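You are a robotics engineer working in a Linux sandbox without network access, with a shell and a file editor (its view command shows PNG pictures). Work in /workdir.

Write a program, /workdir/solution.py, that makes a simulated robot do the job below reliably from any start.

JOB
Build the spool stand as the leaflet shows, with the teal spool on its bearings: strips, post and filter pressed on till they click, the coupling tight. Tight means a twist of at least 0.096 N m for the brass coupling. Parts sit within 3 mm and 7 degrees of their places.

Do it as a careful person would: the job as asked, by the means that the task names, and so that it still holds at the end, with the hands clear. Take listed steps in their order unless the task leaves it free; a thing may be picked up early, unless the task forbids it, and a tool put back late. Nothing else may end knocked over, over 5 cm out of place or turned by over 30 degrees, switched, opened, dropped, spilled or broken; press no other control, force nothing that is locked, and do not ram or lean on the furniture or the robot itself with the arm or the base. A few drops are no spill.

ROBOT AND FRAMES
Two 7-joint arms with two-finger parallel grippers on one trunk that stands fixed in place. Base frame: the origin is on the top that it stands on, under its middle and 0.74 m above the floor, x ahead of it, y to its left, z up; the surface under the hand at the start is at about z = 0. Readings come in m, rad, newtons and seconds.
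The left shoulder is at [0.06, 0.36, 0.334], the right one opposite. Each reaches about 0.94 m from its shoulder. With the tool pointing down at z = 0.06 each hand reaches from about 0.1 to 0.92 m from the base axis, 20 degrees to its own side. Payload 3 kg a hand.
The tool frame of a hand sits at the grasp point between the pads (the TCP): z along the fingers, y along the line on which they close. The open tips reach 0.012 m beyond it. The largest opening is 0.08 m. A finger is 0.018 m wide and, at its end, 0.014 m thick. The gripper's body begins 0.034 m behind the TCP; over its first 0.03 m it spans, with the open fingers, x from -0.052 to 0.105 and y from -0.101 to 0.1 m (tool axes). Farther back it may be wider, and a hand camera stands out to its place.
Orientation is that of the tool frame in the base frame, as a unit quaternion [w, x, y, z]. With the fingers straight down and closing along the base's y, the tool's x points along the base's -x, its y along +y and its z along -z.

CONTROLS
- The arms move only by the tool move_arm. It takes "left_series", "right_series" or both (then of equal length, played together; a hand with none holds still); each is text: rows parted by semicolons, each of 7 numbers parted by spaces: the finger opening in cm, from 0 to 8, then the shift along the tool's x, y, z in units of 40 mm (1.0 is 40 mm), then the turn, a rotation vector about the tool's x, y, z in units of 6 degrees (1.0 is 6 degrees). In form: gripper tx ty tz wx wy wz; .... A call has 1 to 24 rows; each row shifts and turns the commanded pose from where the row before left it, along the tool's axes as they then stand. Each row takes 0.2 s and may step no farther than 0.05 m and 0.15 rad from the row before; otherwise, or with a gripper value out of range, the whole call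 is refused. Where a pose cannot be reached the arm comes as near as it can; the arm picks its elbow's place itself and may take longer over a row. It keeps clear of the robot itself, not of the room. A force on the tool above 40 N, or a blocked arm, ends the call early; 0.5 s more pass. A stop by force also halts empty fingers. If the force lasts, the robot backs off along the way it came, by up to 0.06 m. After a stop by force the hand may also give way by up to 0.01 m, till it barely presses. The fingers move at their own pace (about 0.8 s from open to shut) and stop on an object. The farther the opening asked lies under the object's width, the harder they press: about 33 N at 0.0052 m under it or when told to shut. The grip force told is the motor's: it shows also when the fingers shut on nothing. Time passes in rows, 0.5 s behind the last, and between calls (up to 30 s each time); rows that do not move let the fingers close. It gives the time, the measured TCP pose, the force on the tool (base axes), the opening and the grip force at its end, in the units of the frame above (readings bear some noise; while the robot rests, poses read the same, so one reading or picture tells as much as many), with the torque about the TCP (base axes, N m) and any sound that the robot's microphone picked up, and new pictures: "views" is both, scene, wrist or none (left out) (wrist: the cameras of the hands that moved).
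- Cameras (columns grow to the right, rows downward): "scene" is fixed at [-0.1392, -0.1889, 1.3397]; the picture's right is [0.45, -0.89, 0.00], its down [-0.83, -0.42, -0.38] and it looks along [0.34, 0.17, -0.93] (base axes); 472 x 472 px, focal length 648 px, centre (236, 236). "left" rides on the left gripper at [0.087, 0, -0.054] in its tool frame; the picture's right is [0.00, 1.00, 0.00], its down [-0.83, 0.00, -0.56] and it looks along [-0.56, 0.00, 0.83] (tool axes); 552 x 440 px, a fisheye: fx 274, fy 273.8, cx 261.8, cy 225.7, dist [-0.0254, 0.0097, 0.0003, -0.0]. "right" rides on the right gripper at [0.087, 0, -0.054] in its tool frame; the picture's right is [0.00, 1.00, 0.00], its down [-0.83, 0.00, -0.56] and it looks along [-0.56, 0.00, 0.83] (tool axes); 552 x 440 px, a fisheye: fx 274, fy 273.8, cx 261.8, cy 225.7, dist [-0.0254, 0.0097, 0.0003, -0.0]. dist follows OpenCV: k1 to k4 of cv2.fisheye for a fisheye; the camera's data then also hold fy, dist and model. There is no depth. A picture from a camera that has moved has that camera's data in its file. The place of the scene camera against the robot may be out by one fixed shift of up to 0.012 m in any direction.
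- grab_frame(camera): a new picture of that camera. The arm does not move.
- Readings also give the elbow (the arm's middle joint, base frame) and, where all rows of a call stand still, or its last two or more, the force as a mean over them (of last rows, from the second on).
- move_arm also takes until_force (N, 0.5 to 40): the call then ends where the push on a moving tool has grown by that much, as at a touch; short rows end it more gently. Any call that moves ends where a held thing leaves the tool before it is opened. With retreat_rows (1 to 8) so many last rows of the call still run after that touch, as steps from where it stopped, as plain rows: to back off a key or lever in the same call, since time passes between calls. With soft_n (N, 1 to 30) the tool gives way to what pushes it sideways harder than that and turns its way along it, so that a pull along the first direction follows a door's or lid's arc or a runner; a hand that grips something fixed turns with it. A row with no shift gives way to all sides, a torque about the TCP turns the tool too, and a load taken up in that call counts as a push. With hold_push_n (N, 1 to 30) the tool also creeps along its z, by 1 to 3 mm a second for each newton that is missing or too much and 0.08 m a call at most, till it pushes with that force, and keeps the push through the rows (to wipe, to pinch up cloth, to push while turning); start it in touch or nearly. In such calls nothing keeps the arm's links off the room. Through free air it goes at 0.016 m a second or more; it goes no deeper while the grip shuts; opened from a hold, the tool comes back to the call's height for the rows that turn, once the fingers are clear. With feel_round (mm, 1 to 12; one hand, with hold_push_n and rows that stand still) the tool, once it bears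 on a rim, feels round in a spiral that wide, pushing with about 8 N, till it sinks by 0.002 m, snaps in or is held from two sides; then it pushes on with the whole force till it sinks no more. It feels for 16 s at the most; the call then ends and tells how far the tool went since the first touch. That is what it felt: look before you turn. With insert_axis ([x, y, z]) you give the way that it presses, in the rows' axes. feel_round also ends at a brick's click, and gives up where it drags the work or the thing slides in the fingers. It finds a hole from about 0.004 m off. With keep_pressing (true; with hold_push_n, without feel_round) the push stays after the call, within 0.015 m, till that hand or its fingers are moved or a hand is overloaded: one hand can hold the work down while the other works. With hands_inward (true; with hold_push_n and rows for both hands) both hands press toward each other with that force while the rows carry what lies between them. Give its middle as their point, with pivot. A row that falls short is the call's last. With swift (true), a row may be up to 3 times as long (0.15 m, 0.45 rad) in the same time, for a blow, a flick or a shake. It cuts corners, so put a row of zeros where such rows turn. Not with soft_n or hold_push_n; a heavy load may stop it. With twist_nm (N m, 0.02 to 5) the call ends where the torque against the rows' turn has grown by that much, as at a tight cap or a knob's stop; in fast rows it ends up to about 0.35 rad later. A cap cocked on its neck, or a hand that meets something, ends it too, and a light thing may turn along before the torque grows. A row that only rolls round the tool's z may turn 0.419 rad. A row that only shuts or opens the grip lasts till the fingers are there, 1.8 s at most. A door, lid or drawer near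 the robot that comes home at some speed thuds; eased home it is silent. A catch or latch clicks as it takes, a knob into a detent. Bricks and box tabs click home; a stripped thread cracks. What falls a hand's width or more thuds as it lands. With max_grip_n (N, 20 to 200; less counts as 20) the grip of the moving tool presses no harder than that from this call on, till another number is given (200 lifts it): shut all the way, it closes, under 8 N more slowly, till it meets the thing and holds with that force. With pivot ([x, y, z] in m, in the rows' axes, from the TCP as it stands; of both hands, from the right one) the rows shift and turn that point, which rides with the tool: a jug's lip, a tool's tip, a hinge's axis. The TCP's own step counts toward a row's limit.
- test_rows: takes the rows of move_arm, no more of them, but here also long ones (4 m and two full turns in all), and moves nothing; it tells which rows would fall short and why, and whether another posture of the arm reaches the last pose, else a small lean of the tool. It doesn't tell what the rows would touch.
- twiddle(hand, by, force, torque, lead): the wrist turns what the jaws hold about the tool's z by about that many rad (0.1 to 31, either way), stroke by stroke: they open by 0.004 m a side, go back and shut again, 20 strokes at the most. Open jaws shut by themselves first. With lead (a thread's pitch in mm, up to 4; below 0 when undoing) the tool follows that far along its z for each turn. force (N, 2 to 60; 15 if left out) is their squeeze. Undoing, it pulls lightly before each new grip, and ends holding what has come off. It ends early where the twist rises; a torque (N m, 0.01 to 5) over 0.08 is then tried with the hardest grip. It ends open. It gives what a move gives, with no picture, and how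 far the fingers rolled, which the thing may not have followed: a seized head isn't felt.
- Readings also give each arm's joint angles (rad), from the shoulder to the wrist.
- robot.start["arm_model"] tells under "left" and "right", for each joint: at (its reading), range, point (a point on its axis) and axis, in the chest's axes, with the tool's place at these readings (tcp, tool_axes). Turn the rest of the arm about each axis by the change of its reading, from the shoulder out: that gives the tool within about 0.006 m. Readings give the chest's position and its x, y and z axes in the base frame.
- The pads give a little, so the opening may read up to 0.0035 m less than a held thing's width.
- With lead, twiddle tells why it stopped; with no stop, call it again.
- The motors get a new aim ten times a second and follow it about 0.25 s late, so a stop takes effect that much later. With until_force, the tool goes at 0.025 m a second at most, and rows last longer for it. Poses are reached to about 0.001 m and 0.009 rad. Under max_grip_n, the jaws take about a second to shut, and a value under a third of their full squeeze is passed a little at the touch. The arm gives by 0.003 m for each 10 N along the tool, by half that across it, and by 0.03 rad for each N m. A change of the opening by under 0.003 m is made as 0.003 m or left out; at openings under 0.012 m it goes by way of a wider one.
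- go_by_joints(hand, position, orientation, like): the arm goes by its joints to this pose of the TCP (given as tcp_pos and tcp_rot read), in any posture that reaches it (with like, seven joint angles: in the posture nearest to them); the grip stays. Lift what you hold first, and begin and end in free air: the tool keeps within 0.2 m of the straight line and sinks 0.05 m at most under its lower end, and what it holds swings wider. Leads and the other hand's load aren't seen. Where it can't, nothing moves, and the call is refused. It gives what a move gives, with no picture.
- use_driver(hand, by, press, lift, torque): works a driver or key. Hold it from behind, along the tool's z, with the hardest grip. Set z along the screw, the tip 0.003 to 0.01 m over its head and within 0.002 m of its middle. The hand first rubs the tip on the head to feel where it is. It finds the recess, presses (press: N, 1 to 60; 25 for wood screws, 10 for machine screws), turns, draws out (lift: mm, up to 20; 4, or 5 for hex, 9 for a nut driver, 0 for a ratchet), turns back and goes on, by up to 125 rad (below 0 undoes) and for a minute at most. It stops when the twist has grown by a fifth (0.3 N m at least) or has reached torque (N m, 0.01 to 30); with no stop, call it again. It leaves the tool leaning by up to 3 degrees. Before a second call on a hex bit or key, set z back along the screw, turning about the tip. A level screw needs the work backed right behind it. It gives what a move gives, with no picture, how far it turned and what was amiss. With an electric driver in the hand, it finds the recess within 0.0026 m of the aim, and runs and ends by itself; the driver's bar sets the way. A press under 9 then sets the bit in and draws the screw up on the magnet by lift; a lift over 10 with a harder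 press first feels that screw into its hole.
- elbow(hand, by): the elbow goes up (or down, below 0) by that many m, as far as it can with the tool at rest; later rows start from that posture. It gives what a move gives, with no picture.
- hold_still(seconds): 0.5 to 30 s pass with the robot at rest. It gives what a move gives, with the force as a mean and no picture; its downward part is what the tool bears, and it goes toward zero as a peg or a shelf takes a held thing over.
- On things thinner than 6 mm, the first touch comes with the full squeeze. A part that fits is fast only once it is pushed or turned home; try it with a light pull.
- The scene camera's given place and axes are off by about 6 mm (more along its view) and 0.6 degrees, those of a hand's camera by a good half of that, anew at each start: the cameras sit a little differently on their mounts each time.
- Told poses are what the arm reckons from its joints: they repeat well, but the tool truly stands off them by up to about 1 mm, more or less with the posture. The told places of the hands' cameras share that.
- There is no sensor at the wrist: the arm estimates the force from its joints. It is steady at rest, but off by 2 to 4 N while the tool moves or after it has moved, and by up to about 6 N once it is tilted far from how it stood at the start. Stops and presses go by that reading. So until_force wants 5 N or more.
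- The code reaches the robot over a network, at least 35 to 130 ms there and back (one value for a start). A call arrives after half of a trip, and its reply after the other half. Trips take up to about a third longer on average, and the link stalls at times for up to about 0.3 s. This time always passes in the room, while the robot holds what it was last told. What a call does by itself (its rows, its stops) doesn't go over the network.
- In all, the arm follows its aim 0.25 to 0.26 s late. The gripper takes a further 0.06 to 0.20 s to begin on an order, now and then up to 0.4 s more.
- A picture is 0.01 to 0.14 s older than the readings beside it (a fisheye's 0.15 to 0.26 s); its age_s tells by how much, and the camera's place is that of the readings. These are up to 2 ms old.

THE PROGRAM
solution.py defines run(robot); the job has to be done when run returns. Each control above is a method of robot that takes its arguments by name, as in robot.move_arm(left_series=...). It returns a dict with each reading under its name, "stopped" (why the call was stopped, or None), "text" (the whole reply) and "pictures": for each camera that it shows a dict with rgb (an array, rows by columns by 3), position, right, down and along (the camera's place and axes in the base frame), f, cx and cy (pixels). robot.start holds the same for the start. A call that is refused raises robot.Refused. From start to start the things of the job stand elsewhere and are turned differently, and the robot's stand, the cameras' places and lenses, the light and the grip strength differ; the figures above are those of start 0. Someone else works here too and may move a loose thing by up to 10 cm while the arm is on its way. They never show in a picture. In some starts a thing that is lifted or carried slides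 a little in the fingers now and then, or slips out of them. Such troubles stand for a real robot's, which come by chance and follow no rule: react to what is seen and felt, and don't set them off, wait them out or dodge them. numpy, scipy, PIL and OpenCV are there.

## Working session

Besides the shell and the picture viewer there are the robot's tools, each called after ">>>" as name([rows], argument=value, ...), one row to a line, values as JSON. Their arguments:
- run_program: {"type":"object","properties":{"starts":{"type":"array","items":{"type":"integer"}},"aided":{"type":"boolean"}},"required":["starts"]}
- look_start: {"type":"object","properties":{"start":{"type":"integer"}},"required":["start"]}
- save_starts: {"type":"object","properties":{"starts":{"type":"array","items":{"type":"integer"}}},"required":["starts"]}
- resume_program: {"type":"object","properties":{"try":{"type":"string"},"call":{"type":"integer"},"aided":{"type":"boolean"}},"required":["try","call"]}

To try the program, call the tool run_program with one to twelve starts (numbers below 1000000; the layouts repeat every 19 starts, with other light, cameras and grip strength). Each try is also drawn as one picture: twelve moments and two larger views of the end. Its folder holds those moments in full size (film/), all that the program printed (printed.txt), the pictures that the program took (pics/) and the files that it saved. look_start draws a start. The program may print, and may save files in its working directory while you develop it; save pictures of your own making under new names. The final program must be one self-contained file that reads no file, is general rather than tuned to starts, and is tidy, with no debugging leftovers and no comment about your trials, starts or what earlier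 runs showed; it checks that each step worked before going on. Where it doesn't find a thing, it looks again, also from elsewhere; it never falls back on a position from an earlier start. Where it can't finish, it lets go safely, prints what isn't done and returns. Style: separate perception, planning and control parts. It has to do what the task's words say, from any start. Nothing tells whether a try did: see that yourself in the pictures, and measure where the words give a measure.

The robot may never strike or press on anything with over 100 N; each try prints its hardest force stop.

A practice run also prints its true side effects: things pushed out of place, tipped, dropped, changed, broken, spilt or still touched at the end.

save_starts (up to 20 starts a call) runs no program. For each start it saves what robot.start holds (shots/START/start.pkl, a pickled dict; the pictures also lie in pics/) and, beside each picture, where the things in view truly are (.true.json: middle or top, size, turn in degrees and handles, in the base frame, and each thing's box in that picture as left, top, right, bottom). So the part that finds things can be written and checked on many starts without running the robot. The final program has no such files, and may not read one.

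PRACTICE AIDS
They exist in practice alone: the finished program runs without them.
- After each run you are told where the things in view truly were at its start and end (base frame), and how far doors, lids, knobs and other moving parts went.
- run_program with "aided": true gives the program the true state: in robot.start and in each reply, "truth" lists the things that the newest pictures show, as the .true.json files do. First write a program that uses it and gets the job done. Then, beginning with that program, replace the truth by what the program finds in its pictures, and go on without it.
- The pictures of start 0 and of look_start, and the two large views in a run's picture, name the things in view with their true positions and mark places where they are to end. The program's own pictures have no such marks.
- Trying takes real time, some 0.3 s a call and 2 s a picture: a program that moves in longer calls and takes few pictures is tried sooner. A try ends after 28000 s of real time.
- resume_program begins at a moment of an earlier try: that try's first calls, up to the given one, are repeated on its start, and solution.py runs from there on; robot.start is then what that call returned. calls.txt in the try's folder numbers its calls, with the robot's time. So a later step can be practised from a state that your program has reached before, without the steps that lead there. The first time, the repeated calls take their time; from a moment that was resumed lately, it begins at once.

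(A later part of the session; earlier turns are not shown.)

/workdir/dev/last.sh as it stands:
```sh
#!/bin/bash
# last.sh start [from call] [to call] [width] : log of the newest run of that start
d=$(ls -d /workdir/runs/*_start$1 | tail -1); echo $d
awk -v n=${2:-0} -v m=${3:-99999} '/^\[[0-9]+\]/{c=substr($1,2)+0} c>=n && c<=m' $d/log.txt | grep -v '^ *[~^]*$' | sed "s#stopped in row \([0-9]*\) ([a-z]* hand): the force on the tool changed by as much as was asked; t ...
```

```bash
cd /workdir; cat dev/src/70_skills.py dev/src/80_task.py
```

```text
# ======================================================================================
# Control: picking up, handing over and moving things on the table
# ======================================================================================

def grip(arm, part, grasp):
    """Shuts the fingers on the part and checks its width."""
    arm.set_grip(0)
    if not grasp.width - 5 * MM < arm.opening < max(grasp.width + 2 * MM, grasp.opening - 6 * MM):
        raise Trouble(f"the {arm.side} hand shut to {arm.opening / MM:.1f} mm on the {part.name}")


def come_down(crew, part, pick):
    """Brings the open fingers round the part, led by the hand's camera; gives the arm."""
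    arm, grasp = crew.arms[pick.side], pick.grasp
    part.hand_to(None, part.pose() @ pick.symmetry, *part.spread)
    crew.cell.hints = [part.middle()]
    arm.set_grip(grasp.opening)
    crew.travel(pick.side, pick.line)
    for height in (PICK_HEIGHT, 0.025):
        arm.way_out = [shift(z=PICK_HEIGHT) @ part.pose() @ grasp.pose]
        arm.reach(shift(z=height) @ part.pose() @ grasp.pose)
        views = crew.sight([pick.side], [part], pick.side)
        if part.name in ("strip", "post", "coupling", "filter") and height == PICK_HEIGHT and turn_round(views, part, crew.cell.parts):
            raise Trouble(f"the {part.name} lies the other way round")
        goal = part.pose() @ grasp.pose
        if pick.line.clearance.of_hand(np.array([shift(z=0.025) @ goal, goal])).min() < -2.5 * MM:
            raise Trouble(f"the {part.name} has come too near to something else")
    arm.reach(shift(z=0.025) @ goal, goal, step=0.005, until_force=10)
    return arm


def pick_up(crew, part, pick):
    arm = come_down(crew, part, pick)
    grip(arm, part, pick.grasp)
    part.grasp, part.origin, part.spread = pick.grasp.settled, (pick, part.pose()), LYING
    part.hand_to(pick.side, inverse(part.grasp.pose), *GRIPPED)
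    arm.leave()
    crew.sight([pick.side], [part], pick.side)


def lay(crew, part, poses):
    """Lays a part that is held as it was picked up on the table, at the first of the poses that the hand gets to."""
    arm = crew.arms[part.carrier]
    for pose in poses:
        line = plan_put_down(crew.cell, crew.kinematics, arm.side, part, part.grasp, pose)
        if line:
            break
    else:
        raise Trouble(f"there is no room to put the {part.name} down")
    goal = pose @ part.grasp.pose
    crew.travel(arm.side, line)
    arm.way_out = [shift(z=PICK_HEIGHT) @ goal]
    arm.reach(shift(z=0.02) @ goal)
    arm.line(goal, step=0.004, until_force=6)
    arm.set_grip(part.grasp.opening)
    part.hand_to(None, pose, *LYING)
    crew.cell.hints = [part.middle()]
    arm.leave()
    crew.sight([arm.side], [part], arm.side)


def slide(crew, part, pick, goal):
    """Moves a part over the table: gripped, or else under the pressure of the finger tips."""
    arm, grasp = come_down(crew, part, pick), pick.grasp
    if grasp.width:
        grip(arm, part, grasp)
    pressure = shift(z=0 if grasp.width else -2.5 * MM)
    goal = shift(z=part.pose()[2, 3] - goal[2, 3]) @ goal @ pick.symmetry
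    arm.line(pressure @ arm.aim, pressure @ goal @ grasp.pose, step=0.006)
    part.hand_to(None, inverse(pressure) @ arm.aim @ inverse(grasp.pose), *LYING)
    arm.set_grip(grasp.opening)
    arm.way_out = [shift(z=PICK_HEIGHT) @ arm.aim]
    arm.leave()
    crew.sight([pick.side], [part], pick.side)


def nudge(crew, part):
    """Draws a part that cannot be gripped to a freer place, and looks how it has come to lie there."""
    plan = plan_nudge(crew.cell, crew.kinematics, part)
    if not plan:
        raise Trouble(f"no hand can get at the {part.name}")
    side, line, touch, way = plan
    arm = crew.arms[side]
    arm.set_grip(NUDGE_OPENING)
    crew.travel(side, line)
    arm.way_out = [arm.aim]
    arm.reach(shift(z=0.02) @ touch)
    arm.line(shift(z=-0.01) @ touch, step=0.003, until_force=6)
    arm.advance(way, step=0.004, hold_push_n=7)
    arm.way_out = [shift(z=PICK_HEIGHT) @ arm.aim]
    arm.leave()
    crew.cell.lose(part, part.middle() + way)
    review(crew)


def move_aside(crew, part, pick, pose):
    if pick.grasp in HANDLING[part.name].slides:
        slide(crew, part, pick, pose)
    else:
        pick_up(crew, part, pick)
        lay(crew, part, [pose @ pick.symmetry])


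def hand_over(crew, part, grasp):
    """Passes a part to the other hand, which takes it with that grasp."""
    giver, taker = crew.arms[part.carrier], crew.arms[OTHER[part.carrier]]
    taker.set_grip(grasp.opening)
    crew.go(plan_handover(crew.cell, crew.route(), part, grasp))
    taker.way_out = [taker.aim]
    for distance in (HANDOVER_RUN, 0.028):
        taker.reach(part.pose(crew.tools()) @ grasp.pose @ shift(z=-distance))
        views = crew.sight(SIDES, [part.doubt(*GRIPPED)], taker.side)
        if not room_between(part.grasp, grasp, inverse(part.place.pose), slack=1.5 * MM):
            raise Trouble(f"the {part.name} has slid too far for the other hand")
    goal = part.pose(views[0].tools) @ grasp.pose
    taker.reach(goal @ shift(z=-0.028), goal, step=0.005, until_force=10)
    grip(taker, part, grasp)
    opening, part.grasp = part.grasp.opening + 4 * MM, grasp
    part.hand_to(taker.side, inverse(grasp.pose), *GRIPPED)
    giver.way_out, taker.way_out = [giver.aim @ shift(z=-HANDOVER_RUN)], []
    giver.set_grip(opening)
    giver.leave()
    crew.sight(SIDES, [part], taker.side)


def put_back(crew, part):
    """Lays a part where it was taken from, or else on a free place near by."""
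    cell, (pick, origin) = crew.cell, part.origin
    if part.carrier != pick.side:
        hand_over(crew, part, pick.grasp.settled)
    vacant = all(part.shape.boxes.moved(origin).gaps(other.boxes()).min() > 2 * MM for other in cell.standing())
    elsewhere = free_places(cell, part, pose_of(origin[:3, :3]), middle=origin[:2, 3])
    lay(crew, part, itertools.chain([origin] * vacant, itertools.islice(elsewhere, 200)))


def empty_hands(crew):
    if crew.cell.carried():
        put_back(crew, crew.cell.carried())


def place_base(crew):
    """If both arms cannot work well at the base where it lies, slides it to where they can."""
    cell = crew.cell
    plan = plan_drag(cell, crew.kinematics)
    if plan and cell.carried():
        empty_hands(crew)
        plan = plan_drag(cell, crew.kinematics)
    if plan:
        pick, goal, in_the_way = plan
        for part in in_the_way:
            shifting = plan_shifting(cell, crew.kinematics, part, lambda pose: 0, swept(BASE, cell.base.pose(), goal))
            if not shifting:
                raise Trouble(f"the {part.name} is in the base's way")
            move_aside(crew, part, *shifting[1:])
        slide(crew, cell.base, pick, goal)
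        if apart(cell.base.pose(), goal)[0] > 12 * MM:
            raise Trouble("the base has not come to its place")
    cell.workplace = cell.base.pose()


def free_small_parts(crew):
    """Moves those of the last parts that the hands could no longer get at once the stand has grown beside them."""
    cell, kinematics = crew.cell, crew.kinematics
    for model, seat in stages(cell, cell.base.pose()):
        for _ in range(3 * (seat.name in ("post", "coupling", "filter"))):
            def cost_at(pose):
                return 0 if any(all_picks(model, kinematics, part, pose)) else np.inf

            part = next(iter(cell.lying(seat.name)), None)
            if not part or not cost_at(part.pose()):
                break
            empty_hands(crew)
            shifting = plan_shifting(cell, kinematics, part, cost_at)
            if shifting:
                move_aside(crew, part, *shifting[1:])
            else:
                nudge(crew, part)


def make_room(crew, seat):
    """No hand gets to the seat: moves aside what lies in the way, or else has the base placed anew."""
    clearing = plan_clearing(crew.cell, crew.kinematics, seat)
    if not clearing:
        crew.cell.workplace = None
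        raise Trouble(f"there is no way to the {seat.name}'s place")
    move_aside(crew, *clearing)


def take(crew, seat):
    """Picks up a part for the seat; if none lies well for that, brings one to a better place."""
    cell, kinematics, parts = crew.cell, crew.kinematics, crew.cell.lying(seat.name)
    if not parts:
        raise Trouble(f"no {seat.name} is to be found")
    fittings = all_fittings(cell, kinematics, seat)
    if not fittings:
        return make_room(crew, seat)
    plans = [(cost, pick, part) for part in parts for cost, pick, _ in plan_transfers(cell, kinematics, part, fittings)]
    cost, pick, part = min(plans, key=lambda plan: plan[0], default=(np.inf, None, None))
    for other in parts if cost > AWKWARD else ():
        def cost_at(pose):
            return min([plan[0] for plan in plan_transfers(cell, kinematics, other, fittings, pose)], default=np.inf)

        shifting = plan_shifting(cell, kinematics, other, cost_at)
        if shifting and shifting[0] + 1 < cost:
            return move_aside(crew, other, *shifting[1:])
    if pick and not (part.spread is LEANING and crew.troubles % 3 == 2):
        return pick_up(crew, part, pick)
    part = part or parts[crew.troubles % len(parts)]
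    if part in cell.stands:
        raise Trouble(f"no hand can get at the {seat.name}")
    nudge(crew, part)


def fetch(crew, seat):
    """Gets a part for the seat into a hand that can fit it; gives the part and the fitting."""
    cell, handling = crew.cell, HANDLING[seat.name]
    for _ in range(10):
        part = cell.carried()
        if not part:
            take(crew, seat)
            continue
        tool = inverse(part.place.pose)
        if part.grasp in handling.holds and np.all(np.less(apart(tool, part.grasp.pose), (5 * MM, 15 * DEG))):
            for fitting in plan_fittings(cell, crew.kinematics, seat, part.carrier, [part.grasp], part):
                return part, fitting
        rooms = {hold: room_between(part.grasp, hold, tool) for hold in handling.holds if part.grasp in handling.picks}
        fittings = plan_fittings(cell, crew.kinematics, seat, OTHER[part.carrier], [hold for hold in rooms if rooms[hold]])
        if fittings:
            hand_over(crew, part, min(fittings, key=lambda way: way.cost + tightness(rooms[way.hold])).hold)
        else:
            put_back(crew, part)
    raise Trouble(f"no hand gets a good hold on the {seat.name}")


# ======================================================================================
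# Control: the job as a whole
# ======================================================================================

PATIENCE = 8            # how many troubles one step may have


def do_step(crew, step):
    cell = crew.cell
    seat = seat_of(cell, step)
    if cell.carried() and (cell.carried().name != seat.name or step in cell.fitted):
        put_back(crew, cell.carried())
    if step in cell.fitted:
        part = cell.fitted[step]
        fitting = min(all_fittings(cell, crew.kinematics, seat), key=lambda way: way.cost - 5 * (way.hold is part.grasp), default=None)
        if not fitting:
            raise Trouble(f"there is no way to the {seat.name}")
        crew.arms[fitting.side].set_grip(fitting.hold.opening)
    else:
        part, fitting = fetch(crew, seat)
    job = Job(crew, part, seat, fitting)
    job.bring()
    FITTERS[seat.name](job)
    cell.done.add(step)


def back_off(crew):
    """Forgets what has slipped out of a hand, opens the hands that carry nothing, and gets both out of close quarters."""
    for arm in crew.arms.values():
        part = crew.cell.held_by(arm.side)
        if part and arm.opening < part.grasp.width / 2:
            crew.cell.lose(part, arm.pose[:3, 3])
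        if arm.grip == 0 and not crew.cell.held_by(arm.side):
            arm.set_grip(arm.opening + 8 * MM)
    for arm in crew.arms.values():
        arm.leave()


def recover(crew):
    """Gets clear and looks how things stand. A part with which a step keeps failing is put back, to be taken afresh."""
    back_off(crew)
    review(crew)
    if crew.troubles % 3 == 0:
        empty_hands(crew)


def withdraw(crew):
    """Takes both hands well up and away from the work."""
    for side in sorted(SIDES, key=lambda side: -crew.arms[side].pose[2, 3]):
        crew.go(crew.route().retired(side, lambda posture: crew.kinematics[side].tool(posture)[2, 3] > 0.35))


def persist(crew, task, recovery=recover):
    """Does a task; after a trouble, recovers and starts it anew."""
    for troubles in range(PATIENCE):
        crew.note_troubles(troubles)
        try:
            if troubles:
                recovery(crew)
            return task(crew)
        except Trouble as trouble:
            print(f"Trouble: {trouble}.")
    raise Trouble("there have been too many troubles")


def do_next_step(crew):
    cell = crew.cell
    if cell.workplace is None or np.dot(apart(cell.workplace, cell.base.pose()), (1, 0.1)) > 0.025:
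        place_base(crew)
        free_small_parts(crew)
    do_step(crew, cell.next_step())


def run(robot):
    crew = Crew(robot)
    try:
        persist(crew, take_stock, start_over)
        while crew.cell.next_step():
            persist(crew, do_next_step)
    except Trouble as trouble:
        print(f"Giving up: {trouble}. Not done:", ", ".join(step[0] for step in STEPS if step not in crew.cell.done))
    for task in (back_off, empty_hands, withdraw):
        with contextlib.suppress(Trouble):
            persist(crew, task, back_off)
```

```bash
cd /workdir; cat dev/src/60_arm.py dev/src/65_crew.py dev/src/10_hand.py; cat dev/x_foot.py
```

```text
# ======================================================================================
# Control: moving one arm
# ======================================================================================

class Link:
    """The line to the robot; keeps its latest readings and counts the clicks that it has heard."""

    def __init__(self, robot):
        self.robot = robot
        self.readings = dict(robot.start)
        self.clicks = 0

    def call(self, name, **arguments):
        try:
            reply = getattr(self.robot, name)(**arguments)
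        except self.robot.Refused as refusal:
            raise Trouble(f"{name} was refused: {refusal}") from None
        self.readings.update(reply)
        self.clicks += bool(re.search(r"heard:.*(snap|click)", reply.get("text", "")))
        return reply


class Arm:
    """One arm: its readings, its grip and its straight and joint moves."""

    def __init__(self, link, side):
        self.link, self.side = link, side
        self.kinematics = Kinematics(side, link.readings)
        self.aim = self.pose            # the commanded pose, as far as it can be told
        self.grip = self.opening        # the opening last commanded
        self.way_out = []               # the poses by which the hand gets out of close quarters

    def reading(self, name):
        return np.array(self.link.readings[f"{self.side}_{name}"])

    @property
    def pose(self):
        return pose_of(Rotation.from_quat(np.roll(self.reading("tcp_rot"), -1)).as_matrix(), self.reading("tcp_pos"))

    @property
    def joints(self):
        return self.reading("joint angles")

    @property
    def opening(self):
        return float(self.reading("gripper_width"))

    def check_grip(self):
        if self.grip == 0 and self.opening < 3 * MM:
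            raise Trouble(f"the {self.side} hand is shut and empty")

    def play(self, poses, grips=None, **options):
        """Sends the poses as rows; gives the last reply."""
        rows, before = [], self.aim
        for pose, grip in zip(poses, grips or [self.grip] * len(poses)):
            step = inverse(before) @ pose
            numbers = [np.clip(grip * 100, 0, 8), *step[:3, 3] / 0.04, *rotvec(step) / (6 * DEG)]
            rows.append(" ".join(f"{n:.5f}" for n in numbers))
            before, self.grip = pose, grip
        for first in range(0, len(rows), 24):
            reply = self.link.call("move_arm", **{f"{self.side}_series": "; ".join(rows[first:first + 24])}, **options)
            if reply["stopped"]:
                break
        distance, angle = apart(self.pose, before)
        gave_way = reply["stopped"] or distance > 12 * MM or angle > 4 * DEG
        self.aim = blend(before, self.pose, 1 if gave_way else 0.4)
        self.check_grip()
        return reply

    def line(self, *goals, step=0.025, **options):
        """Moves straight through the goals, by this step for each row."""
        poses = [p for a, b in zip((self.aim, *goals), goals) for p in between(a, b, step, min(0.12, step * 12))]
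        return self.play(poses, **options)

    def reach(self, *goals, **options):
        """A straight move that has to arrive."""
        reply = self.line(*goals, **options)
        distance, angle = apart(self.pose, goals[-1])
        if reply["stopped"] or distance > 5 * MM or angle > 3 * DEG:
            raise Trouble(f"the {self.side} arm ended {distance / MM:.0f} mm short: {reply['stopped']}")

    def creep(self, goal, run):
        """Comes to the goal along the run (a shift in the base frame) in short moves, each of which sharpens the aim."""
        for share in np.linspace(1, 0, 5):
            self.reach(shift(*-share * np.asarray(run)) @ goal, step=0.006)

    def advance(self, vector, step=0.002, **options):
        """Shifts the hand by a vector in the base frame."""
        return self.line(shift(*vector) @ self.aim, step=step, **options)

    def set_grip(self, opening, force=200):
        """Opens or shuts the fingers and waits for them."""
        return self.play([self.aim] * 2, [opening] * 2, max_grip_n=force)

    def leave(self):
        """Gets out of close quarters, slowly at first."""
        way, self.way_out = self.way_out, []
        if way:
            self.line(between(self.aim, way[0], 0.02, 1)[0], step=0.005)
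            self.line(*way)

    def twiddle(self, angle, torque, pitch):
        """Turns what is between the fingers along its thread and opens them; tells whether it met the torque."""
        reply = self.link.call("twiddle", hand=self.side, by=angle, force=20, torque=torque, lead=pitch / MM)
        self.aim, self.grip = self.pose, self.opening
        return bool(reply["stopped"])

    def swing(self, path):
        """Goes by the joints through these postures, in short legs; a leg that is refused is done in rows."""
        before = self.joints
        for posture in path:
            legs = int(np.ceil(np.abs((posture - before) / [0.7, 0.6, 0.9, 0.7, 1.2, 1.0, 1.8]).max()))
            for start, joints in itertools.pairwise(np.linspace(before, posture, legs + 1)):
                goal = self.kinematics.tool(joints)
                quaternion = np.roll(Rotation.from_matrix(goal[:3, :3]).as_quat(), 1)
                try:
                    reply = self.link.call("go_by_joints", hand=self.side, position=goal[:3, 3].tolist(),
                                           orientation=quaternion.tolist(), like=joints.tolist())
                except Trouble:
                    self.reach(*self.kinematics.frames(np.linspace(start, joints, 7)[1:])[:, 7])
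                    continue
                self.aim = self.pose if reply["stopped"] else goal
                self.check_grip()
                if reply["stopped"]:
                    raise Trouble(f"the {self.side} arm was stopped on its way: {reply['stopped']}")
            before = posture


# ======================================================================================
# Control: both arms in the cell
# ======================================================================================

# Spreads of a part between the pads: just gripped, measured, and after it has slid.
GRIPPED = (2, 0.4, 2, 1.5, 4, 1.5)
HELD = (0.5, 0.2, 0.5, 1, 1.5, 1)
SLIPPED = (6, 0.4, 6, 2, 15, 2)


class Crew:
    """Both arms and their cameras, with what is known of the cell."""

    def __init__(self, robot):
        self.link = Link(robot)
        self.arms = {side: Arm(self.link, side) for side in SIDES}
        self.kinematics = {side: arm.kinematics for side, arm in self.arms.items()}
        self.homes = {side: arm.joints for side, arm in self.arms.items()}
        self.rng = np.random.default_rng(0)
        self.waiting_postures = {side: waiting_postures(self.kinematics[side], self.rng) for side in SIDES}
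        self.troubles = 0       # how often the task at hand has failed
        self.forget()

    def forget(self):
        self.lenses = {side: Guess(LENS, (5, 0.6)) for side in SIDES}
        self.cell = Cell({side: arm.pose for side, arm in self.arms.items()})

    def note_troubles(self, troubles):
        """The more often a task has failed, the more readily it is tried in other ways."""
        self.troubles = troubles
        for side, kinematics in self.kinematics.items():
            kinematics.whim, kinematics.taste = 0.7 * troubles, self.rng.normal(size=7)
            kinematics.shunned = kinematics.shunned + [self.arms[side].pose] if troubles > 1 else []

    def tools(self, trusted=None):
        """Where the hands are told to be; a fit leaves the trusted one there and takes all else from it."""
        return {side: Guess(arm.pose, (0, 0) if side == trusted else (1.2, 0.15) if trusted else (0.4, 0.08))
                for side, arm in self.arms.items()}

    def look(self, *sides, trusted=None):
        """New views from these hands, taken once the arms have come to rest."""
        self.link.call("hold_still", seconds=0.5)
        tools, openings = self.tools(trusted), {side: arm.opening for side, arm in self.arms.items()}
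        return [View(self.link.call("grab_frame", camera=side)["pictures"][side], side, self.lenses[side], tools, openings)
                for side in sides]

    def clearance(self, side, opening=None):
        """The clearance of an arm as if the other were not there. A hand with a load keeps low over the open table."""
        cell, opening, part = self.cell, opening or self.arms[side].opening, self.cell.held_by(side)
        if not part:
            return Clearance(self.kinematics[side], opening, cell.obstacles())
        air = cell.open_air + np.array([[-0.02], [0.02]]) * self.troubles
        return Clearance(self.kinematics[side], opening, cell.obstacles(), part.shape.boxes.moved(part.place.pose), air)

    def route(self):
        """An empty route that starts where the arms are."""
        joints = {side: arm.joints for side, arm in self.arms.items()}
        return Route({side: self.clearance(side) for side in SIDES}, joints, self.waiting_postures, self.rng)

    def go(self, route):
        if not route:
            raise Trouble("the arms find no free way")
        for side, postures, straight in route.moves:
            if straight:
                self.arms[side].reach(self.kinematics[side].tool(postures[-1]), step=0.03)
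            else:
                self.arms[side].swing(postures)

    def travel(self, side, line):
        """Brings an arm to the start of a line."""
        self.go(self.route().to(side, line.first, then=line.postures))

    def go_and_look(self, side, target, distances, slants, penalty):
        """Takes a camera to where it has the target in sight; tells whether there is such a place."""
        postures = plan_looks(self.clearance(side), viewpoints(target, distances, slants), penalty, self.arms[side].joints)
        route = first_of(self.route().to(side, posture) for posture in itertools.islice(postures, 0, 15, 3))
        if route:
            self.go(route)
        return bool(route)

    def sight(self, sides, parts, trusted):
        """Takes pictures and corrects the places of the parts by them; those that lie or are held have to be there."""
        views = self.look(*sides, trusted=trusted)
        loose = {part: SLIPPED if part.carrier else np.maximum(NUDGED, part.spread) for part in parts if not isinstance(part.carrier, Part)}
        edges = track(views, parts, self.cell.parts, loose)
        for part in loose:
            part.doubt(*HELD if part.carrier else part.spread)
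            if agreement(edges, part) < (0.3 * in_sight(edges, part) if part.carrier else 0.4):
                raise Trouble(f"the {part.name} is not where it should be")
        return views


# ======================================================================================
# Shapes of the hand and of the kit
# ======================================================================================

TIP = 0.012             # how far the fingers reach beyond the TCP
LENS = from_axes((-0.8262, 0, -0.5634), (-0.5634, 0, 0.8262), (0.087, 0, -0.054))   # camera in the tool frame
DOWN = turn(y=np.pi)    # fingers down, camera towards the robot

GRIPPER = Boxes.spans((-20, 20, -102, 102, -60, -34), (-23, 23, -102, 102, -100, -60), (-31, 31, -55, 55, -104, -55))
CAMERA = Boxes.spans((-22, 22, -10, 24, -26, 1)).moved(LENS) + Boxes.spans((25, 85, -12, 12, -125, -85))
PALM = GRIPPER + CAMERA + Boxes.spans((-52.5, 0, -18, 18, -100, -46))


def finger_boxes(opening):
    half = opening / 2 / MM
    return Boxes.spans(*[span for s in (1, -1) for span in (
        (-9, 9, s * half, s * (half + 14.5), -9, 12), (-10.5, 10.5, s * half, s * (half + 26), -34, -9))])


WRIST = Boxes.spans((-48, 48, -48, 48, -260, -100))


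def finger_shadows(opening):
    """What the fingers hide, with a little to spare."""
    return finger_boxes(opening).grown(0.5 * MM)


def run(robot):
    crew = Crew(robot)
    crew.arms['right'].reach(shift(0.45,-0.3,0.3) @ DOWN)
    foot = ARM_FOOT.moved(shift(0.06, 0.36))
    def probe(side, p0, d, yaw, tilt):
        arm = crew.arms[side]; R = turn(z=yaw*DEG) @ DOWN @ turn(y=tilt*DEG)
        poses = [shift(*(np.array(p0)+k*0.006*np.array(d))) @ R for k in range(24)]
        rows, before = [], arm.aim
        for pose in poses:
            step = inverse(before) @ pose; before = pose
            rows.append(" ".join(f"{n:.5f}" for n in [3, *step[:3, 3] / 0.04, *rotvec(step) / (6 * DEG)]))
        t = robot.test_rows(**{side+'_series': '; '.join(rows)})['text']
        m = re.search(r'row (\d+): ([^;)]*)', t)
        if not m: return log(side, p0, yaw, tilt, 'all', t[:100].replace('\n',' '))
        k = int(m[1]) - 1; g = (PALM + finger_boxes(0.03)).moved(poses[k]).gaps(foot)
        log(side, 'yaw', yaw, 'tilt', tilt, 'first bad', poses[k][:3, 3].round(3), m[2][:44], 'gap', round(g.min() / MM), 'boxes', np.unravel_index(g.argmin(), g.shape)[0], np.unravel_index(g.argmin(), g.shape)[1])
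    for yaw, tilt in itertools.product((180, 153, 129, -150, 90), (-28, 0)):
        probe('left', (0.27, 0.364, 0.016), (-1, 0, 0), yaw, tilt)
    for yaw, tilt in itertools.product((180, 135, 90, 45), (-20, 0)):
        probe('left', (0.22, 0.19, 0.016), (-0.7, 0.7, 0), yaw, tilt)
    crew.arms['left'].reach(shift(0.5,0.4,0.4) @ DOWN)
    for yaw, tilt in itertools.product((33, 75, 120, 170), (-10,)):
        probe('right', (0.2, 0.13, 0.02), (-0.7, 0.7, 0), yaw, tilt)
        probe('right', (0.2, 0.13, 0.088), (-0.7, 0.7, 0), yaw, tilt)
```

```bash
cd /workdir; dev/last.sh 9 0 400 260 | tail -70
```

```text
[332] t=432.9 move l [344.5 79. 44.6] F [-1.9 0.8 0.8] w20.7 g31 
[333] t=433.7 move l [344. 79.9 44.5] F [-1.3 1.2 1.1] w20.7 g31 
[334] t=435.2 move l [343.6 81.7 45.5] F [-1.8 0. -0.1] w20.7 g31 
[335] t=435.9 move l [342.5 82.3 45.2] F [-3. -0.4 -0.7] w20.7 g31 
[336] t=436.6 move l [342. 83.2 44.5] F [-1.8 -0.3 -0.7] w20.7 g31 
[337] t=438.6 move l [339.2 89.3 44.] F [-1.4 -0.4 -0.3] w20.7 g31 
[339] fit ba 0.94 n133 [0.4 0.1 -0.1 0. 0. 0.3] fr 0.90 n70 [-0. 0. 0. -0. -0.5 -0.1] fr 0.00 n0 [-0. -0. 0.2 -0.1 -0.3 -0.]
[339] err base[0.3 -0.5 0.1] frame[0.5 -0.3 -0.2] frame[0.6 0.2 0.9]
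[340] t=441.3 move l [334.7 98.3 44.9] F [-0.3 -0.6 -1.6] w20.7 g31 
[342] fit ba 0.94 n134 [-0.7 1.5 -0. -0. 0. 0.5] fr 0.88 n72 [-0.1 0.2 0.1 -0.2 -3.2 -0.1] fr 0.00 n0 [-0. -0. 0.2 -0.1 -0.3 -0.]
[342] err base[0.6 -0. 0.1] frame[-0.2 0. 0.2] frame[-0.1 -0.6 0.9]
[343] t=443.5 move l [333.2 101.7 45.9] F [0.6 -2.4 -1.9] w20.7 g31 
[345] fit ba 0.91 n134 [-1.3 2.4 -0. -0. 0. 1.2] fr 0.75 n72 [-0.1 0.2 0.1 -0. -3.3 -0.1] fr 0.00 n0 [-0. -0. 0.2 -0.1 -0.3 -0.]
[345] err base[0.3 0.4 0.1] frame[0.2 0.3 0.3] frame[0.5 0.1 0.9]
[346] t=445.6 move l [332.6 105.1 46.] F [0.4 -1.7 -1.1] w20.7 g31 
[348] fit ba 0.88 n134 [-1.1 2.8 0.2 -0. 0. 1.2] fr 0.71 n73 [-0.1 0.2 0.1 -0.1 -3.1 -0.1] fr 0.00 n0 [-0. -0. 0.2 -0.1 -0.3 -0.]
[348] err base[0.2 0.2 0.3] frame[-0.2 -0.2 0.5] frame[0.2 0.2 1.1]
[349] t=447.8 move l [331.9 108.9 46.4] F [-0.4 -0.8 -1.] w20.7 g31 
[351] fit ba 0.85 n134 [-0.8 3.2 -0.3 0. 0. 1.4] fr 0.63 n73 [-0.1 0.1 0.2 -0. -2.7 -0.1] fr 0.00 n0 [-0. -0. 0.2 -0.1 -0.3 -0.]
[351] err base[0.4 -0.6 0.1] frame[0.9 -0.4 0.2] frame[0.3 -0.5 0.8]
[352] t=450.3 move l [332. 108.6 46.2] F [-0.5 -1. -0.8] w27.9 g0 {'max_grip_n': 200} 
[353] t=451.7 move l [331.7 108.9 65.1] F [-1.4 -0.2 -0.4] w27.9 g0 
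[354] t=452.6 move l [331.6 107.9 101.5] F [-0.2 -0.1 -0.9] w27.9 g0 
[356] fit ba 1.00 n141 [-0.6 -0.4 0.1 0. -0. -0.4] fr 1.00 n64 [-0. -0. 0. 0. 1.5 -0.] fr 1.00 n57 [-0. -0.1 0. -0.1 -0.4 -0.]
[356] err base[-0.2 -1. 0.2] frame[-0.3 -0.1 0.6] frame[-0.4 -0.7 0.7]
[356] fit be 0.95 n43 [0. -0.2 0.3 0.4 0.2 0.]
[356] >> do_step ('bearing', 1, -1)
[356] CHECKPOINT 0356
[356] >> pick_up bearing left tilt-12 c0.1
[357] t=455.8 move l [331.7 107.9 101.2] F [-0.3 0. -0.9] w27.9 g0 {'max_grip_n': 200} 
[358] t=457.0 move l [332.1 108.3 190.] F [-0.6 -1.7 0.2] w27.9 g0 
[359] t=458.4 go_b r [460.8 -246.1 274.2] F [-0.4 0.2 -0.6] w31.8 g0 
[360] t=461.1 go_b l [305.2 -10.6 177.9] F [-0.2 -1.9 1.1] w27.9 g0 
[361] t=463.8 go_b l [251.7 -114.3 190.3] F [-0.3 -0.7 1.2] w27.9 g0 
[362] t=465.2 move l [251.7 -114.6 90.2] F [0.2 -0.2 1.9] w27.9 g0 
[363] t=465.9 move l [251.8 -114.5 90.4] F [0.3 -0.3 1.7] w27.9 g0 
[365] fit be 1.00 n48 [1.5 0.5 0.1 -0. -0. 0.]
[365] err bearing[0.5 -0.1 -0.4]
[366] t=468.0 move l [252.3 -113.2 49.8] F [-1.3 -2.7 1.9] w27.9 g0 
[368] fit be 0.98 n48 [0.2 0.2 0. 0. 0. 0.]
[368] err bearing[0.7 0.1 -0.4]
[369] t=470.9 move l [254. -113.9 25.7] F [0.3 0. 1.] w27.9 g0 {'until_force': 10} 
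[370] t=472.0 move l [253.7 -113. 25.7] F [0.4 0.3 1.7] w20.7 g31 {'max_grip_n': 200} 
[371] t=473.4 move l [253.9 -113.3 41.8] F [-1. -0.4 0.9] w20.7 g31 
[372] t=474.3 move l [253.7 -113.4 91.1] F [-0.1 -0.3 1.4] w20.7 g31 
[374] fit be 1.00 n48 [0.2 0.2 -0.4 0.6 -0.9 -0.1]
[374] err bearing[0.1 0.2 0.2]
[374] >> hand_over bearing tilt-20 [0. 4. -9.]
[375] t=476.4 move r [460.6 -246.1 273.8] F [-0.6 -0.1 -0.4] w27.9 g0 {'max_grip_n': 200} 
[376] t=478.7 move l [254.4 -113.3 190.3] F [-0.9 -0.2 0.7] w20.7 g31 
[377] t=480.6 go_b l [295.2 -75.8 193.8] F [1.3 -2.1 1.5] w20.7 g31 
[378] t=482.5 go_b l [335.4 -40.4 203.9] F [0. -2.6 1.3] w20.7 g31 miss0.23 
[379] t=484.4 go_b l [365.3 -13.5 218.3] F [-0.4 -1.9 1.5] w20.7 g31 
[380] t=485.1 move l [365.4 -13.5 218.1] F [0. -1.9 1.4] w20.7 g31 
[381] t=487.8 go_b r [461.3 -193.8 268.3] F [-1.2 0.3 0.3] w27.9 g0 
[382] t=490.4 go_b r [453.5 -130.5 269.9] F [-2.2 1.3 0.4] w27.9 g0 miss0.15 
[383] t=493.1 go_b r [442.5 -66.4 285.] F [-2.1 0.7 0.7] w27.9 g0 
[384] t=493.9 go_b r [457.5 -71.6 282.9] F [-2.8 1.5 1.6] w27.9 g0 
[385] t=494.8 move r [418.4 -46.4 246.3] F [-3.2 1.6 2.] w27.9 g0 
[386] t=495.6 move r [418.4 -46.4 246.3] F [-3.3 1.6 1.5] w27.9 g0 
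[389] fit be 1.00 n96 [-0.4 0. 0.3 -0.2 0.6 0.] l[0.4 0.1 -0.4]
[389] err bearing[0.7 0.2 0.1]
[390] t=497.8 move r [400.5 -34.8 229.] F [-2.5 -0.1 1.5] w27.9 g0 
[393] fit be 0.99 n96 [-0. -0. 0.1 0.1 -0.1 -0.] l[0.2 0.3 -0.6]
[393] err bearing[0.5 0.3 -0.1]
[394] t=500.9 move r [381.9 -22.3 210.7] F [-1.7 -0.4 1.] w27.9 g0 {'until_force': 10} 
[395] t=502.1 move r [381.9 -22.4 210.8] F [-1.9 -0.9 1.2] w21.0 g31 {'max_grip_n': 200} 
[396] t=503.2 move l [365.4 -13.4 218.1] F [0.1 -1.8 1.6] w31.8 g0 {'max_grip_n': 200} 
[397] t=504.6 move l [352.5 -4.5 226.9] F [1. -2.8 2.2] w31.8 g0 
[398] t=505.5 move l [325.2 12.3 246.] F [0.1 -1.2 2.6] w31.8 g0 
```

```bash
cd /workdir; grep -h "first bad\| all " runs/068_*/log.txt | cut -c1-200; ls runs/071_start9 runs/071_start9/film | head -60
```

```text
[1] left yaw 180 tilt -28 first bad [0.27  0.364 0.016] the arm would meet the robot's body gap 113 boxes 5 1
[1] left yaw 180 tilt 0 first bad [0.21  0.364 0.016] the arm would meet the robot's body gap 26 boxes 5 1
[1] left yaw 153 tilt -28 first bad [0.186 0.364 0.016] joint 4, 7 at its end (1 is at the shoulder gap 23 boxes 0 1
[1] left yaw 153 tilt 0 first bad [0.21  0.364 0.016] the arm would meet the robot's body gap 23 boxes 1 1
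[1] left yaw 129 tilt -28 first bad [0.216 0.364 0.016] the arm would meet the robot's body gap 11 boxes 0 1
[1] left yaw 129 tilt 0 first bad [0.24  0.364 0.016] the arm would meet the robot's body gap 14 boxes 1 1
[1] left yaw -150 tilt -28 first bad [0.198 0.364 0.016] joint 4, 7 at its end (1 is at the shoulder gap 33 boxes 0 1
[1] left yaw -150 tilt 0 first bad [0.27  0.364 0.016] the arm would meet the robot's body gap 75 boxes 1 1
[1] left yaw 90 tilt -28 first bad [0.258 0.364 0.016] the arm would meet the robot's body gap 24 boxes 0 1
[1] left yaw 90 tilt 0 first bad [0.258 0.364 0.016] the arm would meet the robot's body gap 24 boxes 0 1
[1] left yaw 180 tilt -20 first bad [0.22  0.19  0.016] the arm would meet the robot's body gap 78 boxes 2 1
[1] left yaw 180 tilt 0 first bad [0.22  0.19  0.016] joint 4, 7 at its end (1 is at the shoulder gap 65 boxes 1 1
[1] left yaw 135 tilt -20 first bad [0.22  0.19  0.016] the arm would meet the robot's body gap 115 boxes 5 2
[1] left yaw 135 tilt 0 first bad [0.161 0.249 0.016] the arm would meet the robot's body gap 13 boxes 5 2
[1] left yaw 90 tilt -20 first bad [0.165 0.245 0.016] joint 4 at its end (1 is at the shoulder gap 31 boxes 6 2
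[1] left yaw 90 tilt 0 first bad [0.174 0.236 0.016] the arm would meet the robot's body gap 21 boxes 2 2
[1] left yaw 45 tilt -20 first bad [0.195 0.215 0.016] the arm would meet the robot's body gap 11 boxes 0 2
[1] left yaw 45 tilt 0 first bad [0.195 0.215 0.016] the arm would meet the robot's body gap 11 boxes 0 1
[2] right yaw 33 tilt -10 first bad [0.15 0.18 0.02] the arm would meet the robot's body gap 15 boxes 0 2
[2] right yaw 33 tilt -10 first bad [0.15  0.18  0.088] the arm would meet the robot's body gap 15 boxes 0 2
[2] right yaw 75 tilt -10 first bad [0.103 0.227 0.02 ] the arm would meet the robot's body gap 15 boxes 5 2
[2] right yaw 75 tilt -10 first bad [0.108 0.222 0.088] the arm would meet the other arm gap 19 boxes 5 2
[2] right yaw 120 tilt -10 first bad [0.108 0.222 0.02 ] the arm would meet the robot's body gap 19 boxes 5 2
[2] right yaw 120 tilt -10 first bad [0.103 0.227 0.088] the arm would meet the robot's body gap 15 boxes 5 2
[2] right yaw 170 tilt -10 first bad [0.129 0.201 0.02 ] the arm would meet the robot's body gap 8 boxes 0 1
[2] right yaw 170 tilt -10 first bad [0.129 0.201 0.088] the arm would meet the robot's body gap 8 boxes 0 1
runs/071_start9:
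calls.txt
ck_0049.pkl
ck_0101.pkl
ck_0129.pkl
ck_0171.pkl
ck_0203.pkl
ck_0247.pkl
ck_0273.pkl
ck_0318.pkl
ck_0356.pkl
ck_0401.pkl
ck_0439.pkl
ck_0487.pkl
ck_0529.pkl
ck_0572.pkl
ck_0614.pkl
ck_0657.pkl
ck_0707.pkl
ck_0770.pkl
ck_0818.pkl
ck_0865.pkl
ck_0894.pkl
ck_0905.pkl
ck_0937.pkl
ck_0945.pkl
ck_0960.pkl
ck_0967.pkl
ck_0986.pkl
ck_0995.pkl
ck_1016.pkl
ck_1017.pkl
film
film.png
fits
log.txt
pics
printed.txt
rev_0117_left.pkl
rev_0129_left.pkl
rev_0924_left.pkl
rev_0937_left.pkl
rev_0960_left.pkl
rev_0986_left.pkl
rev_1016_left.pkl
solution.py

runs/071_start9/film:
00_0s.png
01_37s.png
02_101s.png
03_157s.png
04_222s.png
05_310s.png
06_429s.png
07_587s.png
08_767s.png
09_946s.png
10_1106s.png
11_1269s.png
```

```bash
cd /workdir; grep -n ">>\|Trouble\|Giving\|refused" runs/071_start9/log.txt | cut -c1-220 | sed -n '1,200p' | awk 'NR<25 || NR>62'; sed -n '/^\[9[4-9]\]/p;/^\[10[0-2]\]/p' runs/071_start9/log.txt | cut -c1-260
```

```text
1:[0] >> take_stock
41:[49] >> place_base
43:[49] >> pick_up strip right tilt-15 c0.1
63:[66] >> lay strip 
75:[77] >> slide base right tilt-12 c0.1 
94:[95] >> nudge coupling
102:[101] >> back_off
104:[101] >> review
105:[101] >> look_at 
117:[117] >> look_at 
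125:[129] >> do_step ('frame', 1)
127:[129] >> pick_up frame right tilt-10 c0.1
145:[146] >> hand_over frame tilt0 [ 0. 13.  4.]
169:[171] >> bring ('frame', 1) left tilt0 c0.4
200:[203] >> do_step ('frame', -1)
202:[203] >> pick_up frame left tilt-10 c0.0
221:[221] >> hand_over frame tilt0 [ 0. 13.  4.]
246:[247] >> bring ('frame', -1) right tilt0 c0.1
271:[273] >> do_step ('bearing', 1, 1)
273:[273] >> pick_up bearing right tilt-24 c0.2
297:[293] >> hand_over bearing tilt-30 [  0.   5. -11.]
321:[318] >> bring ('bearing', 1, 1) left tilt-30 c0.3
361:[356] >> do_step ('bearing', 1, -1)
363:[356] >> pick_up bearing left tilt-12 c0.1
1001:[967] >> look_at 
1016:[986] >> do_step ('coupling',)
1018:[986] >> nudge coupling
1029:[995] >> back_off
1031:[995] >> review
1032:[995] >> look_at 
1049:[1016] >> do_step ('coupling',)
1051:[1016] >> nudge coupling
1054:[1017] >> back_off
[95]    fit ba 1.00 n275 [-0.  -0.   0.2 -0.1  0.  -0.1]
[95]    err base[-0.   0.8  0.1]
[95] >> nudge coupling
[96]   t=154.0 move r [381.1 161.6  85.3] F [-1.1  0.5  0.9] w4.8 g0 {'max_grip_n': 200}  
[97]   t=156.7 move r [380.3 160.5 189.8] F [-1.   0.3  0.8] w4.8 g0   
[98]   t=157.9 go_b l [436.9 302.4 556.4] F [-0.4 -0.9 -0.2] w80.1 g0   
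[99]   t=159.5 go_b r [293.3 282.8 187.1] F [-0.8 -0.2  0.3] w4.8 g0   
[100]   t=161.0 go_b r [168.6 361.4 189.3] F [-1.   0.2  0.3] w4.8 g0   
[101]   t=161.9 move r [169.9 361.3 160.9] F [-1.8  0.1 -1.2] w4.8 g0    right hand out of reach, approached as far as the arm can: row 2 (row 2: the arm would meet the robot's body; short by 0.017 m and 0.0 rad)
[101] TROUBLE the right arm ended 63 mm short: None @ reach:2071<go:2184<travel:2190<nudge:2381
[101] >> back_off
[101] CHECKPOINT 0101
[101] >> review
[101] >> look_at 
[102]   t=164.2 go_b r [347.3 143.7 201.5] F [-0.6  0.2 -0.1] w4.8 g0   
```

```bash
cd /workdir; cat dev/src/45_grasps.py | sed -n 1,157p
```

```text
# ======================================================================================
# Planning: grasps and seats
# ======================================================================================

X, Y, Z = np.eye(3)


class Grasp:
    """Where the tool is in a part's own frame, how wide the part is there, and how far the fingers open for it."""

    def __init__(self, tip, approach, camera, width, tilt=0.0, spare=8.0):
        """tip: the deepest point of the finger tips, in mm. A tilt above zero, in degrees, raises the camera."""
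        raised = 9 * MM * abs(np.sin(tilt * DEG))
        square = from_axes(np.cross(approach, camera), approach, np.multiply(tip, MM))
        self.pose = square @ shift(z=-raised) @ turn(y=tilt * DEG) @ shift(z=-TIP)
        self.width, self.opening, self.tilt, self.camera = width * MM, min(width + spare, 80) * MM, tilt, camera
        self.settled = self                             # the grasp that it becomes as the fingers shut
        self.risk = max(abs(tilt) - 24, 0) / 20         # a cost for how little of the pads it uses

    def hand(self, opening):
        return (PALM + WRIST + finger_boxes(opening)).moved(self.pose)


def either_way(tip, approach, camera, width, skew=0, tilts=(0, 20, -20, -28, 40), spare=8):
    """The grasp with the camera on either side, at several tilts, and turned about the approach by up to skew degrees."""
    grasps = []
    for s, tilt in itertools.product((1, -1), tilts):
        square = Grasp(tip, approach, s * camera, width, tilt, spare)
        grasps.append(square)
        for angle in [sign * angle * DEG for sign in (1, -1) for angle in range(12, skew + 1, 12)]:
            across = (width + 20 * abs(np.sin(angle))) / np.cos(angle)
            grasps.append(Grasp(tip, approach, apply(turn(*approach * angle), s * camera), width, tilt, across - width + spare))
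            grasps[-1].settled, grasps[-1].risk = square, square.risk + 3 * abs(angle) * (1 + 3 * square.risk)
    return grasps


def spins(count):
    return [turn(z=2 * np.pi * k / count) for k in range(count)]


class Handling:
    """The grasps of a kind of part, and the turns that leave it the same.

    A hold is one with which it can be fitted, and a pick one from which the other hand can take it with a hold.
    A spare grasp only serves to lift it to another place, and a slide to move it there on the table.
    """

    def __init__(self, symmetries, holds, picks=(), spares=(), slides=()):
        self.symmetries, self.holds = symmetries, holds
        self.picks, self.spares, self.slides = list(picks), list(spares), list(slides)


def room_between(pick, hold, tool=None, slack=0.0):
    """The room between the bodies of two hands on one part; none if their fingers meet. tool: where the pick truly is."""
    giver = pick.hand(pick.opening).moved(np.eye(4) if tool is None else tool @ inverse(pick.pose))
    gaps = giver.gaps(hold.hand(hold.opening))
    room = min(gaps[:-4].min(), gaps[:, :-4].min())
    return room if gaps.min() + slack > 1.5 * MM and room + slack > 6 * MM else 0


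STROKE = np.pi / 3      # by how much the coupling is turned at a time
STRIP_PITCH = 6.5       # by how many degrees a strip is held up at one end while its other end goes on

HANDLING = {
    "base": Handling([UPRIGHT], [], slides=either_way((0, 91.2, 6.5), -Z, X, 9.6, tilts=(0, 12, -12), spare=6)
                     + [grasp for y in (15, 48, -75) for grasp in either_way((0, y, BASE_TOP), -Z, Y, 0, tilts=(0, -20), spare=56)]),
    "frame": Handling([UPRIGHT], [Grasp((0, 1, 4), -Y, s * X, 8, tilt, 7) for s in (1, -1) for tilt in (0, 15, -15)],
                      [Grasp((0, -9.5, 9.5), -Z, -Y, 28, tilt) for tilt in (-10, -20, -30)]
                      + either_way((0, -38, 5.3), -ON_PINS[2, :3], ON_PINS[1, :3], 60, tilts=(0, -15, -28, 20))
                      + either_way((0, -21, 4), Y, X, 8, tilts=(0, 20)),
                      either_way((0, -9.5, 9.5), -Z, Y, 28, 12, (0, 20, -20)) + either_way((0, -10.75, 1.2), -Z, X, 48.5, 12)),
    "bearing": Handling(spins(12), [Grasp((0, -10, -4.8), -Y, -Z, 22, tilt, 6) for tilt in (-20, -30)],
                        [Grasp((0, 0, -2.7), -Z, s * X, 22, tilt, 6) for s in (1, -1) for tilt in (0, -12, -24)],
                        either_way((0, 0, -2.7), -Z, X, 22, tilts=(20, 35))),
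    "strip": Handling(spins(2), [Grasp((end * 42, 6.5, 4.5), -Y, s * end * X, 9, -s * (lean + STRIP_PITCH), 7)
                                 for end in (1, -1) for s in (1, -1) for lean in (0, 12, 24)],
                      [Grasp((s * x, 0, 4.5 - 3.3 * up), -up * Z, s * X, 28, tilt)
                       for s in (1, -1) for x in (0, 30) for tilt in (0, -15, -28) for up in (1, -1)],
                      [grasp for x in (0, 30) for up in (1, -1)
                       for grasp in either_way((x, 0, 4.5 - 3.3 * up), -up * Z, X, 28, tilts=(0, 20, 35))],
                      [Grasp((0, 0, 4.5 + 4.5 * up), -up * Z, Y, 0, tilt, 50) for tilt in (0, -15, 15) for up in (1, -1)]),
    "post": Handling(spins(2), [Grasp((0, 0, 52), -Z, s * X, 20, tilt) for s in (1, -1) for tilt in (0, 15)],
                     [Grasp(24 * Z - 7 * up, -up, -Z, width, tilt) for tilt in (0, -15, -28) for up, width in ((Y, 26), (X, 20))],
                     [grasp for z in (20, 48) for up, width in ((Y, 26), (X, 20)) for grasp in either_way(z * Z - 7 * up, -up, Z, width, 36)]),
    "coupling": Handling(spins(6), [Grasp((0, 0, 6.5), -Z, X, 18)],
                         [Grasp((0, -7, -4), -Y, -Z, 20.8, tilt) for tilt in (-10, -20)],
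                         either_way((0, -7, 7), -Y, Z, 20.8, 24) + either_way((0, -7, 11.5), -Y, X, 23, 12)),
    "filter": Handling(spins(12), [Grasp((0, 0, 12), -Z, X, 22)],
                       [Grasp((0, -8, 0), -Y, -Z, 22, tilt) for tilt in (-10, -20)],
                       either_way((0, -8, 11), -Y, Z, 22, 24) + either_way((0, -8, 14), -Y, X, 28, 12)),
    "spool": Handling([UPRIGHT], [Grasp((0, 46, 0), -Y, s * X, 56, tilt, 16) for s in (1, -1) for tilt in (0, 20)]),
}


def strip_end(hold):
    """The end of the strip at which a hold is."""
    return np.sign(hold.pose[0, 3])


def pinches(end):
    """Grasps, in a frame's axes, that take frame and strip together over the pin at that end."""
    grasps = []
    for s, lean in itertools.product((1, -1), (20, 30, 42, 52)):
        grasps.append(Grasp((0, 0, 0), -Y, s * end * X, 27, -s * lean, 14))
        grasps[-1].pose = shift(end * 43 * MM, 2 * MM, 15 * MM) @ pose_of(grasps[-1].pose[:3, :3]) @ shift(z=-3 * MM)
    return grasps


def over_strip(hold, height, out):
    """The tool, in a frame's axes, over the end of the strip that was held; height of its tips and place across in mm."""
    end = strip_end(hold)
    tilt = np.sign(hold.tilt) * max(abs(hold.tilt), 12)
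    return Grasp((end * 38, height, out), -Y, hold.camera, 27, tilt).pose


class Seat:
    """Where a part belongs on its carrier, and the way there: offsets in the carrier's axes, in mm, the farthest first."""

    def __init__(self, step, carrier, pose, *way):
        self.step, self.name, self.carrier, self.pose, self.way = step, step[0], carrier, pose, np.array(way) * MM

    def at(self, offset=(0, 0, 0)):
        """The part's pose in the base frame when it stands off its place by that much."""
        return self.carrier.pose() @ shift(*offset) @ self.pose


# The leaflet's steps: the kind of part, and where there are several, the side of the base and the end of the frame.
STEPS = ([("frame", side) for side in (1, -1)] + [("bearing", side, end) for side in (1, -1) for end in (1, -1)]
         + [("strip", side) for side in (1, -1)] + [("post",), ("coupling",), ("filter",), ("spool",)])


def seat_of(cell, step):
    """The seat of a step whose carrier is in place."""
    name, side, end = (*step, 0, 0)[:3]
    if name == "frame":
        attitude = turn(z=np.pi * (side < 0)) @ from_axes(Z, X, ((SLOT_X - PLATE / 2) * MM, 0, PIN_HEIGHT * MM))
        return Seat(step, cell.base, shift(y=SLOT_Y * MM) @ attitude, (0, 0, 70), (0, 0, 0))
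    if name == "bearing":
        pose = shift(end * PIN_X * MM, 0, 13 * MM) @ turn(y=np.pi)
        return Seat(step, cell.fitted["frame", side], pose, (0, 50, 19), (0, 0, 19), (0, 0, 0))
    if name == "strip":
        return Seat(step, cell.fitted["frame", side], shift(z=RIB_TOP * MM), (0, 55, 14), (0, 0, 12), (0, 0, 6))
    if name == "post":
        return Seat(step, cell.base, shift(0, SOCKET_Y * MM, 3.5 * MM), (0, 0, 65), (0, 0, 0))
    if name == "coupling":
        return Seat(step, cell.fitted["post",], shift(z=POST_TOP * MM), (0, 0, 50), (0, 0, 0))
    if name == "filter":
        return Seat(step, cell.fitted["coupling",], shift(z=16 * MM), (0, 0, 45), (0, 0, 0))
    return Seat(step, cell.base, shift(0, SLOT_Y * MM, 117 * MM) @ from_axes(Z, X), (0, 0, 55), (0, 0, 0))


def pitched(hold):
    """The turn of a strip about its far hole that lifts the end which is held."""
    end = strip_end(hold)
    return shift(-end * PIN_X * MM) @ turn(z=end * STRIP_PITCH * DEG) @ shift(end * PIN_X * MM)
```

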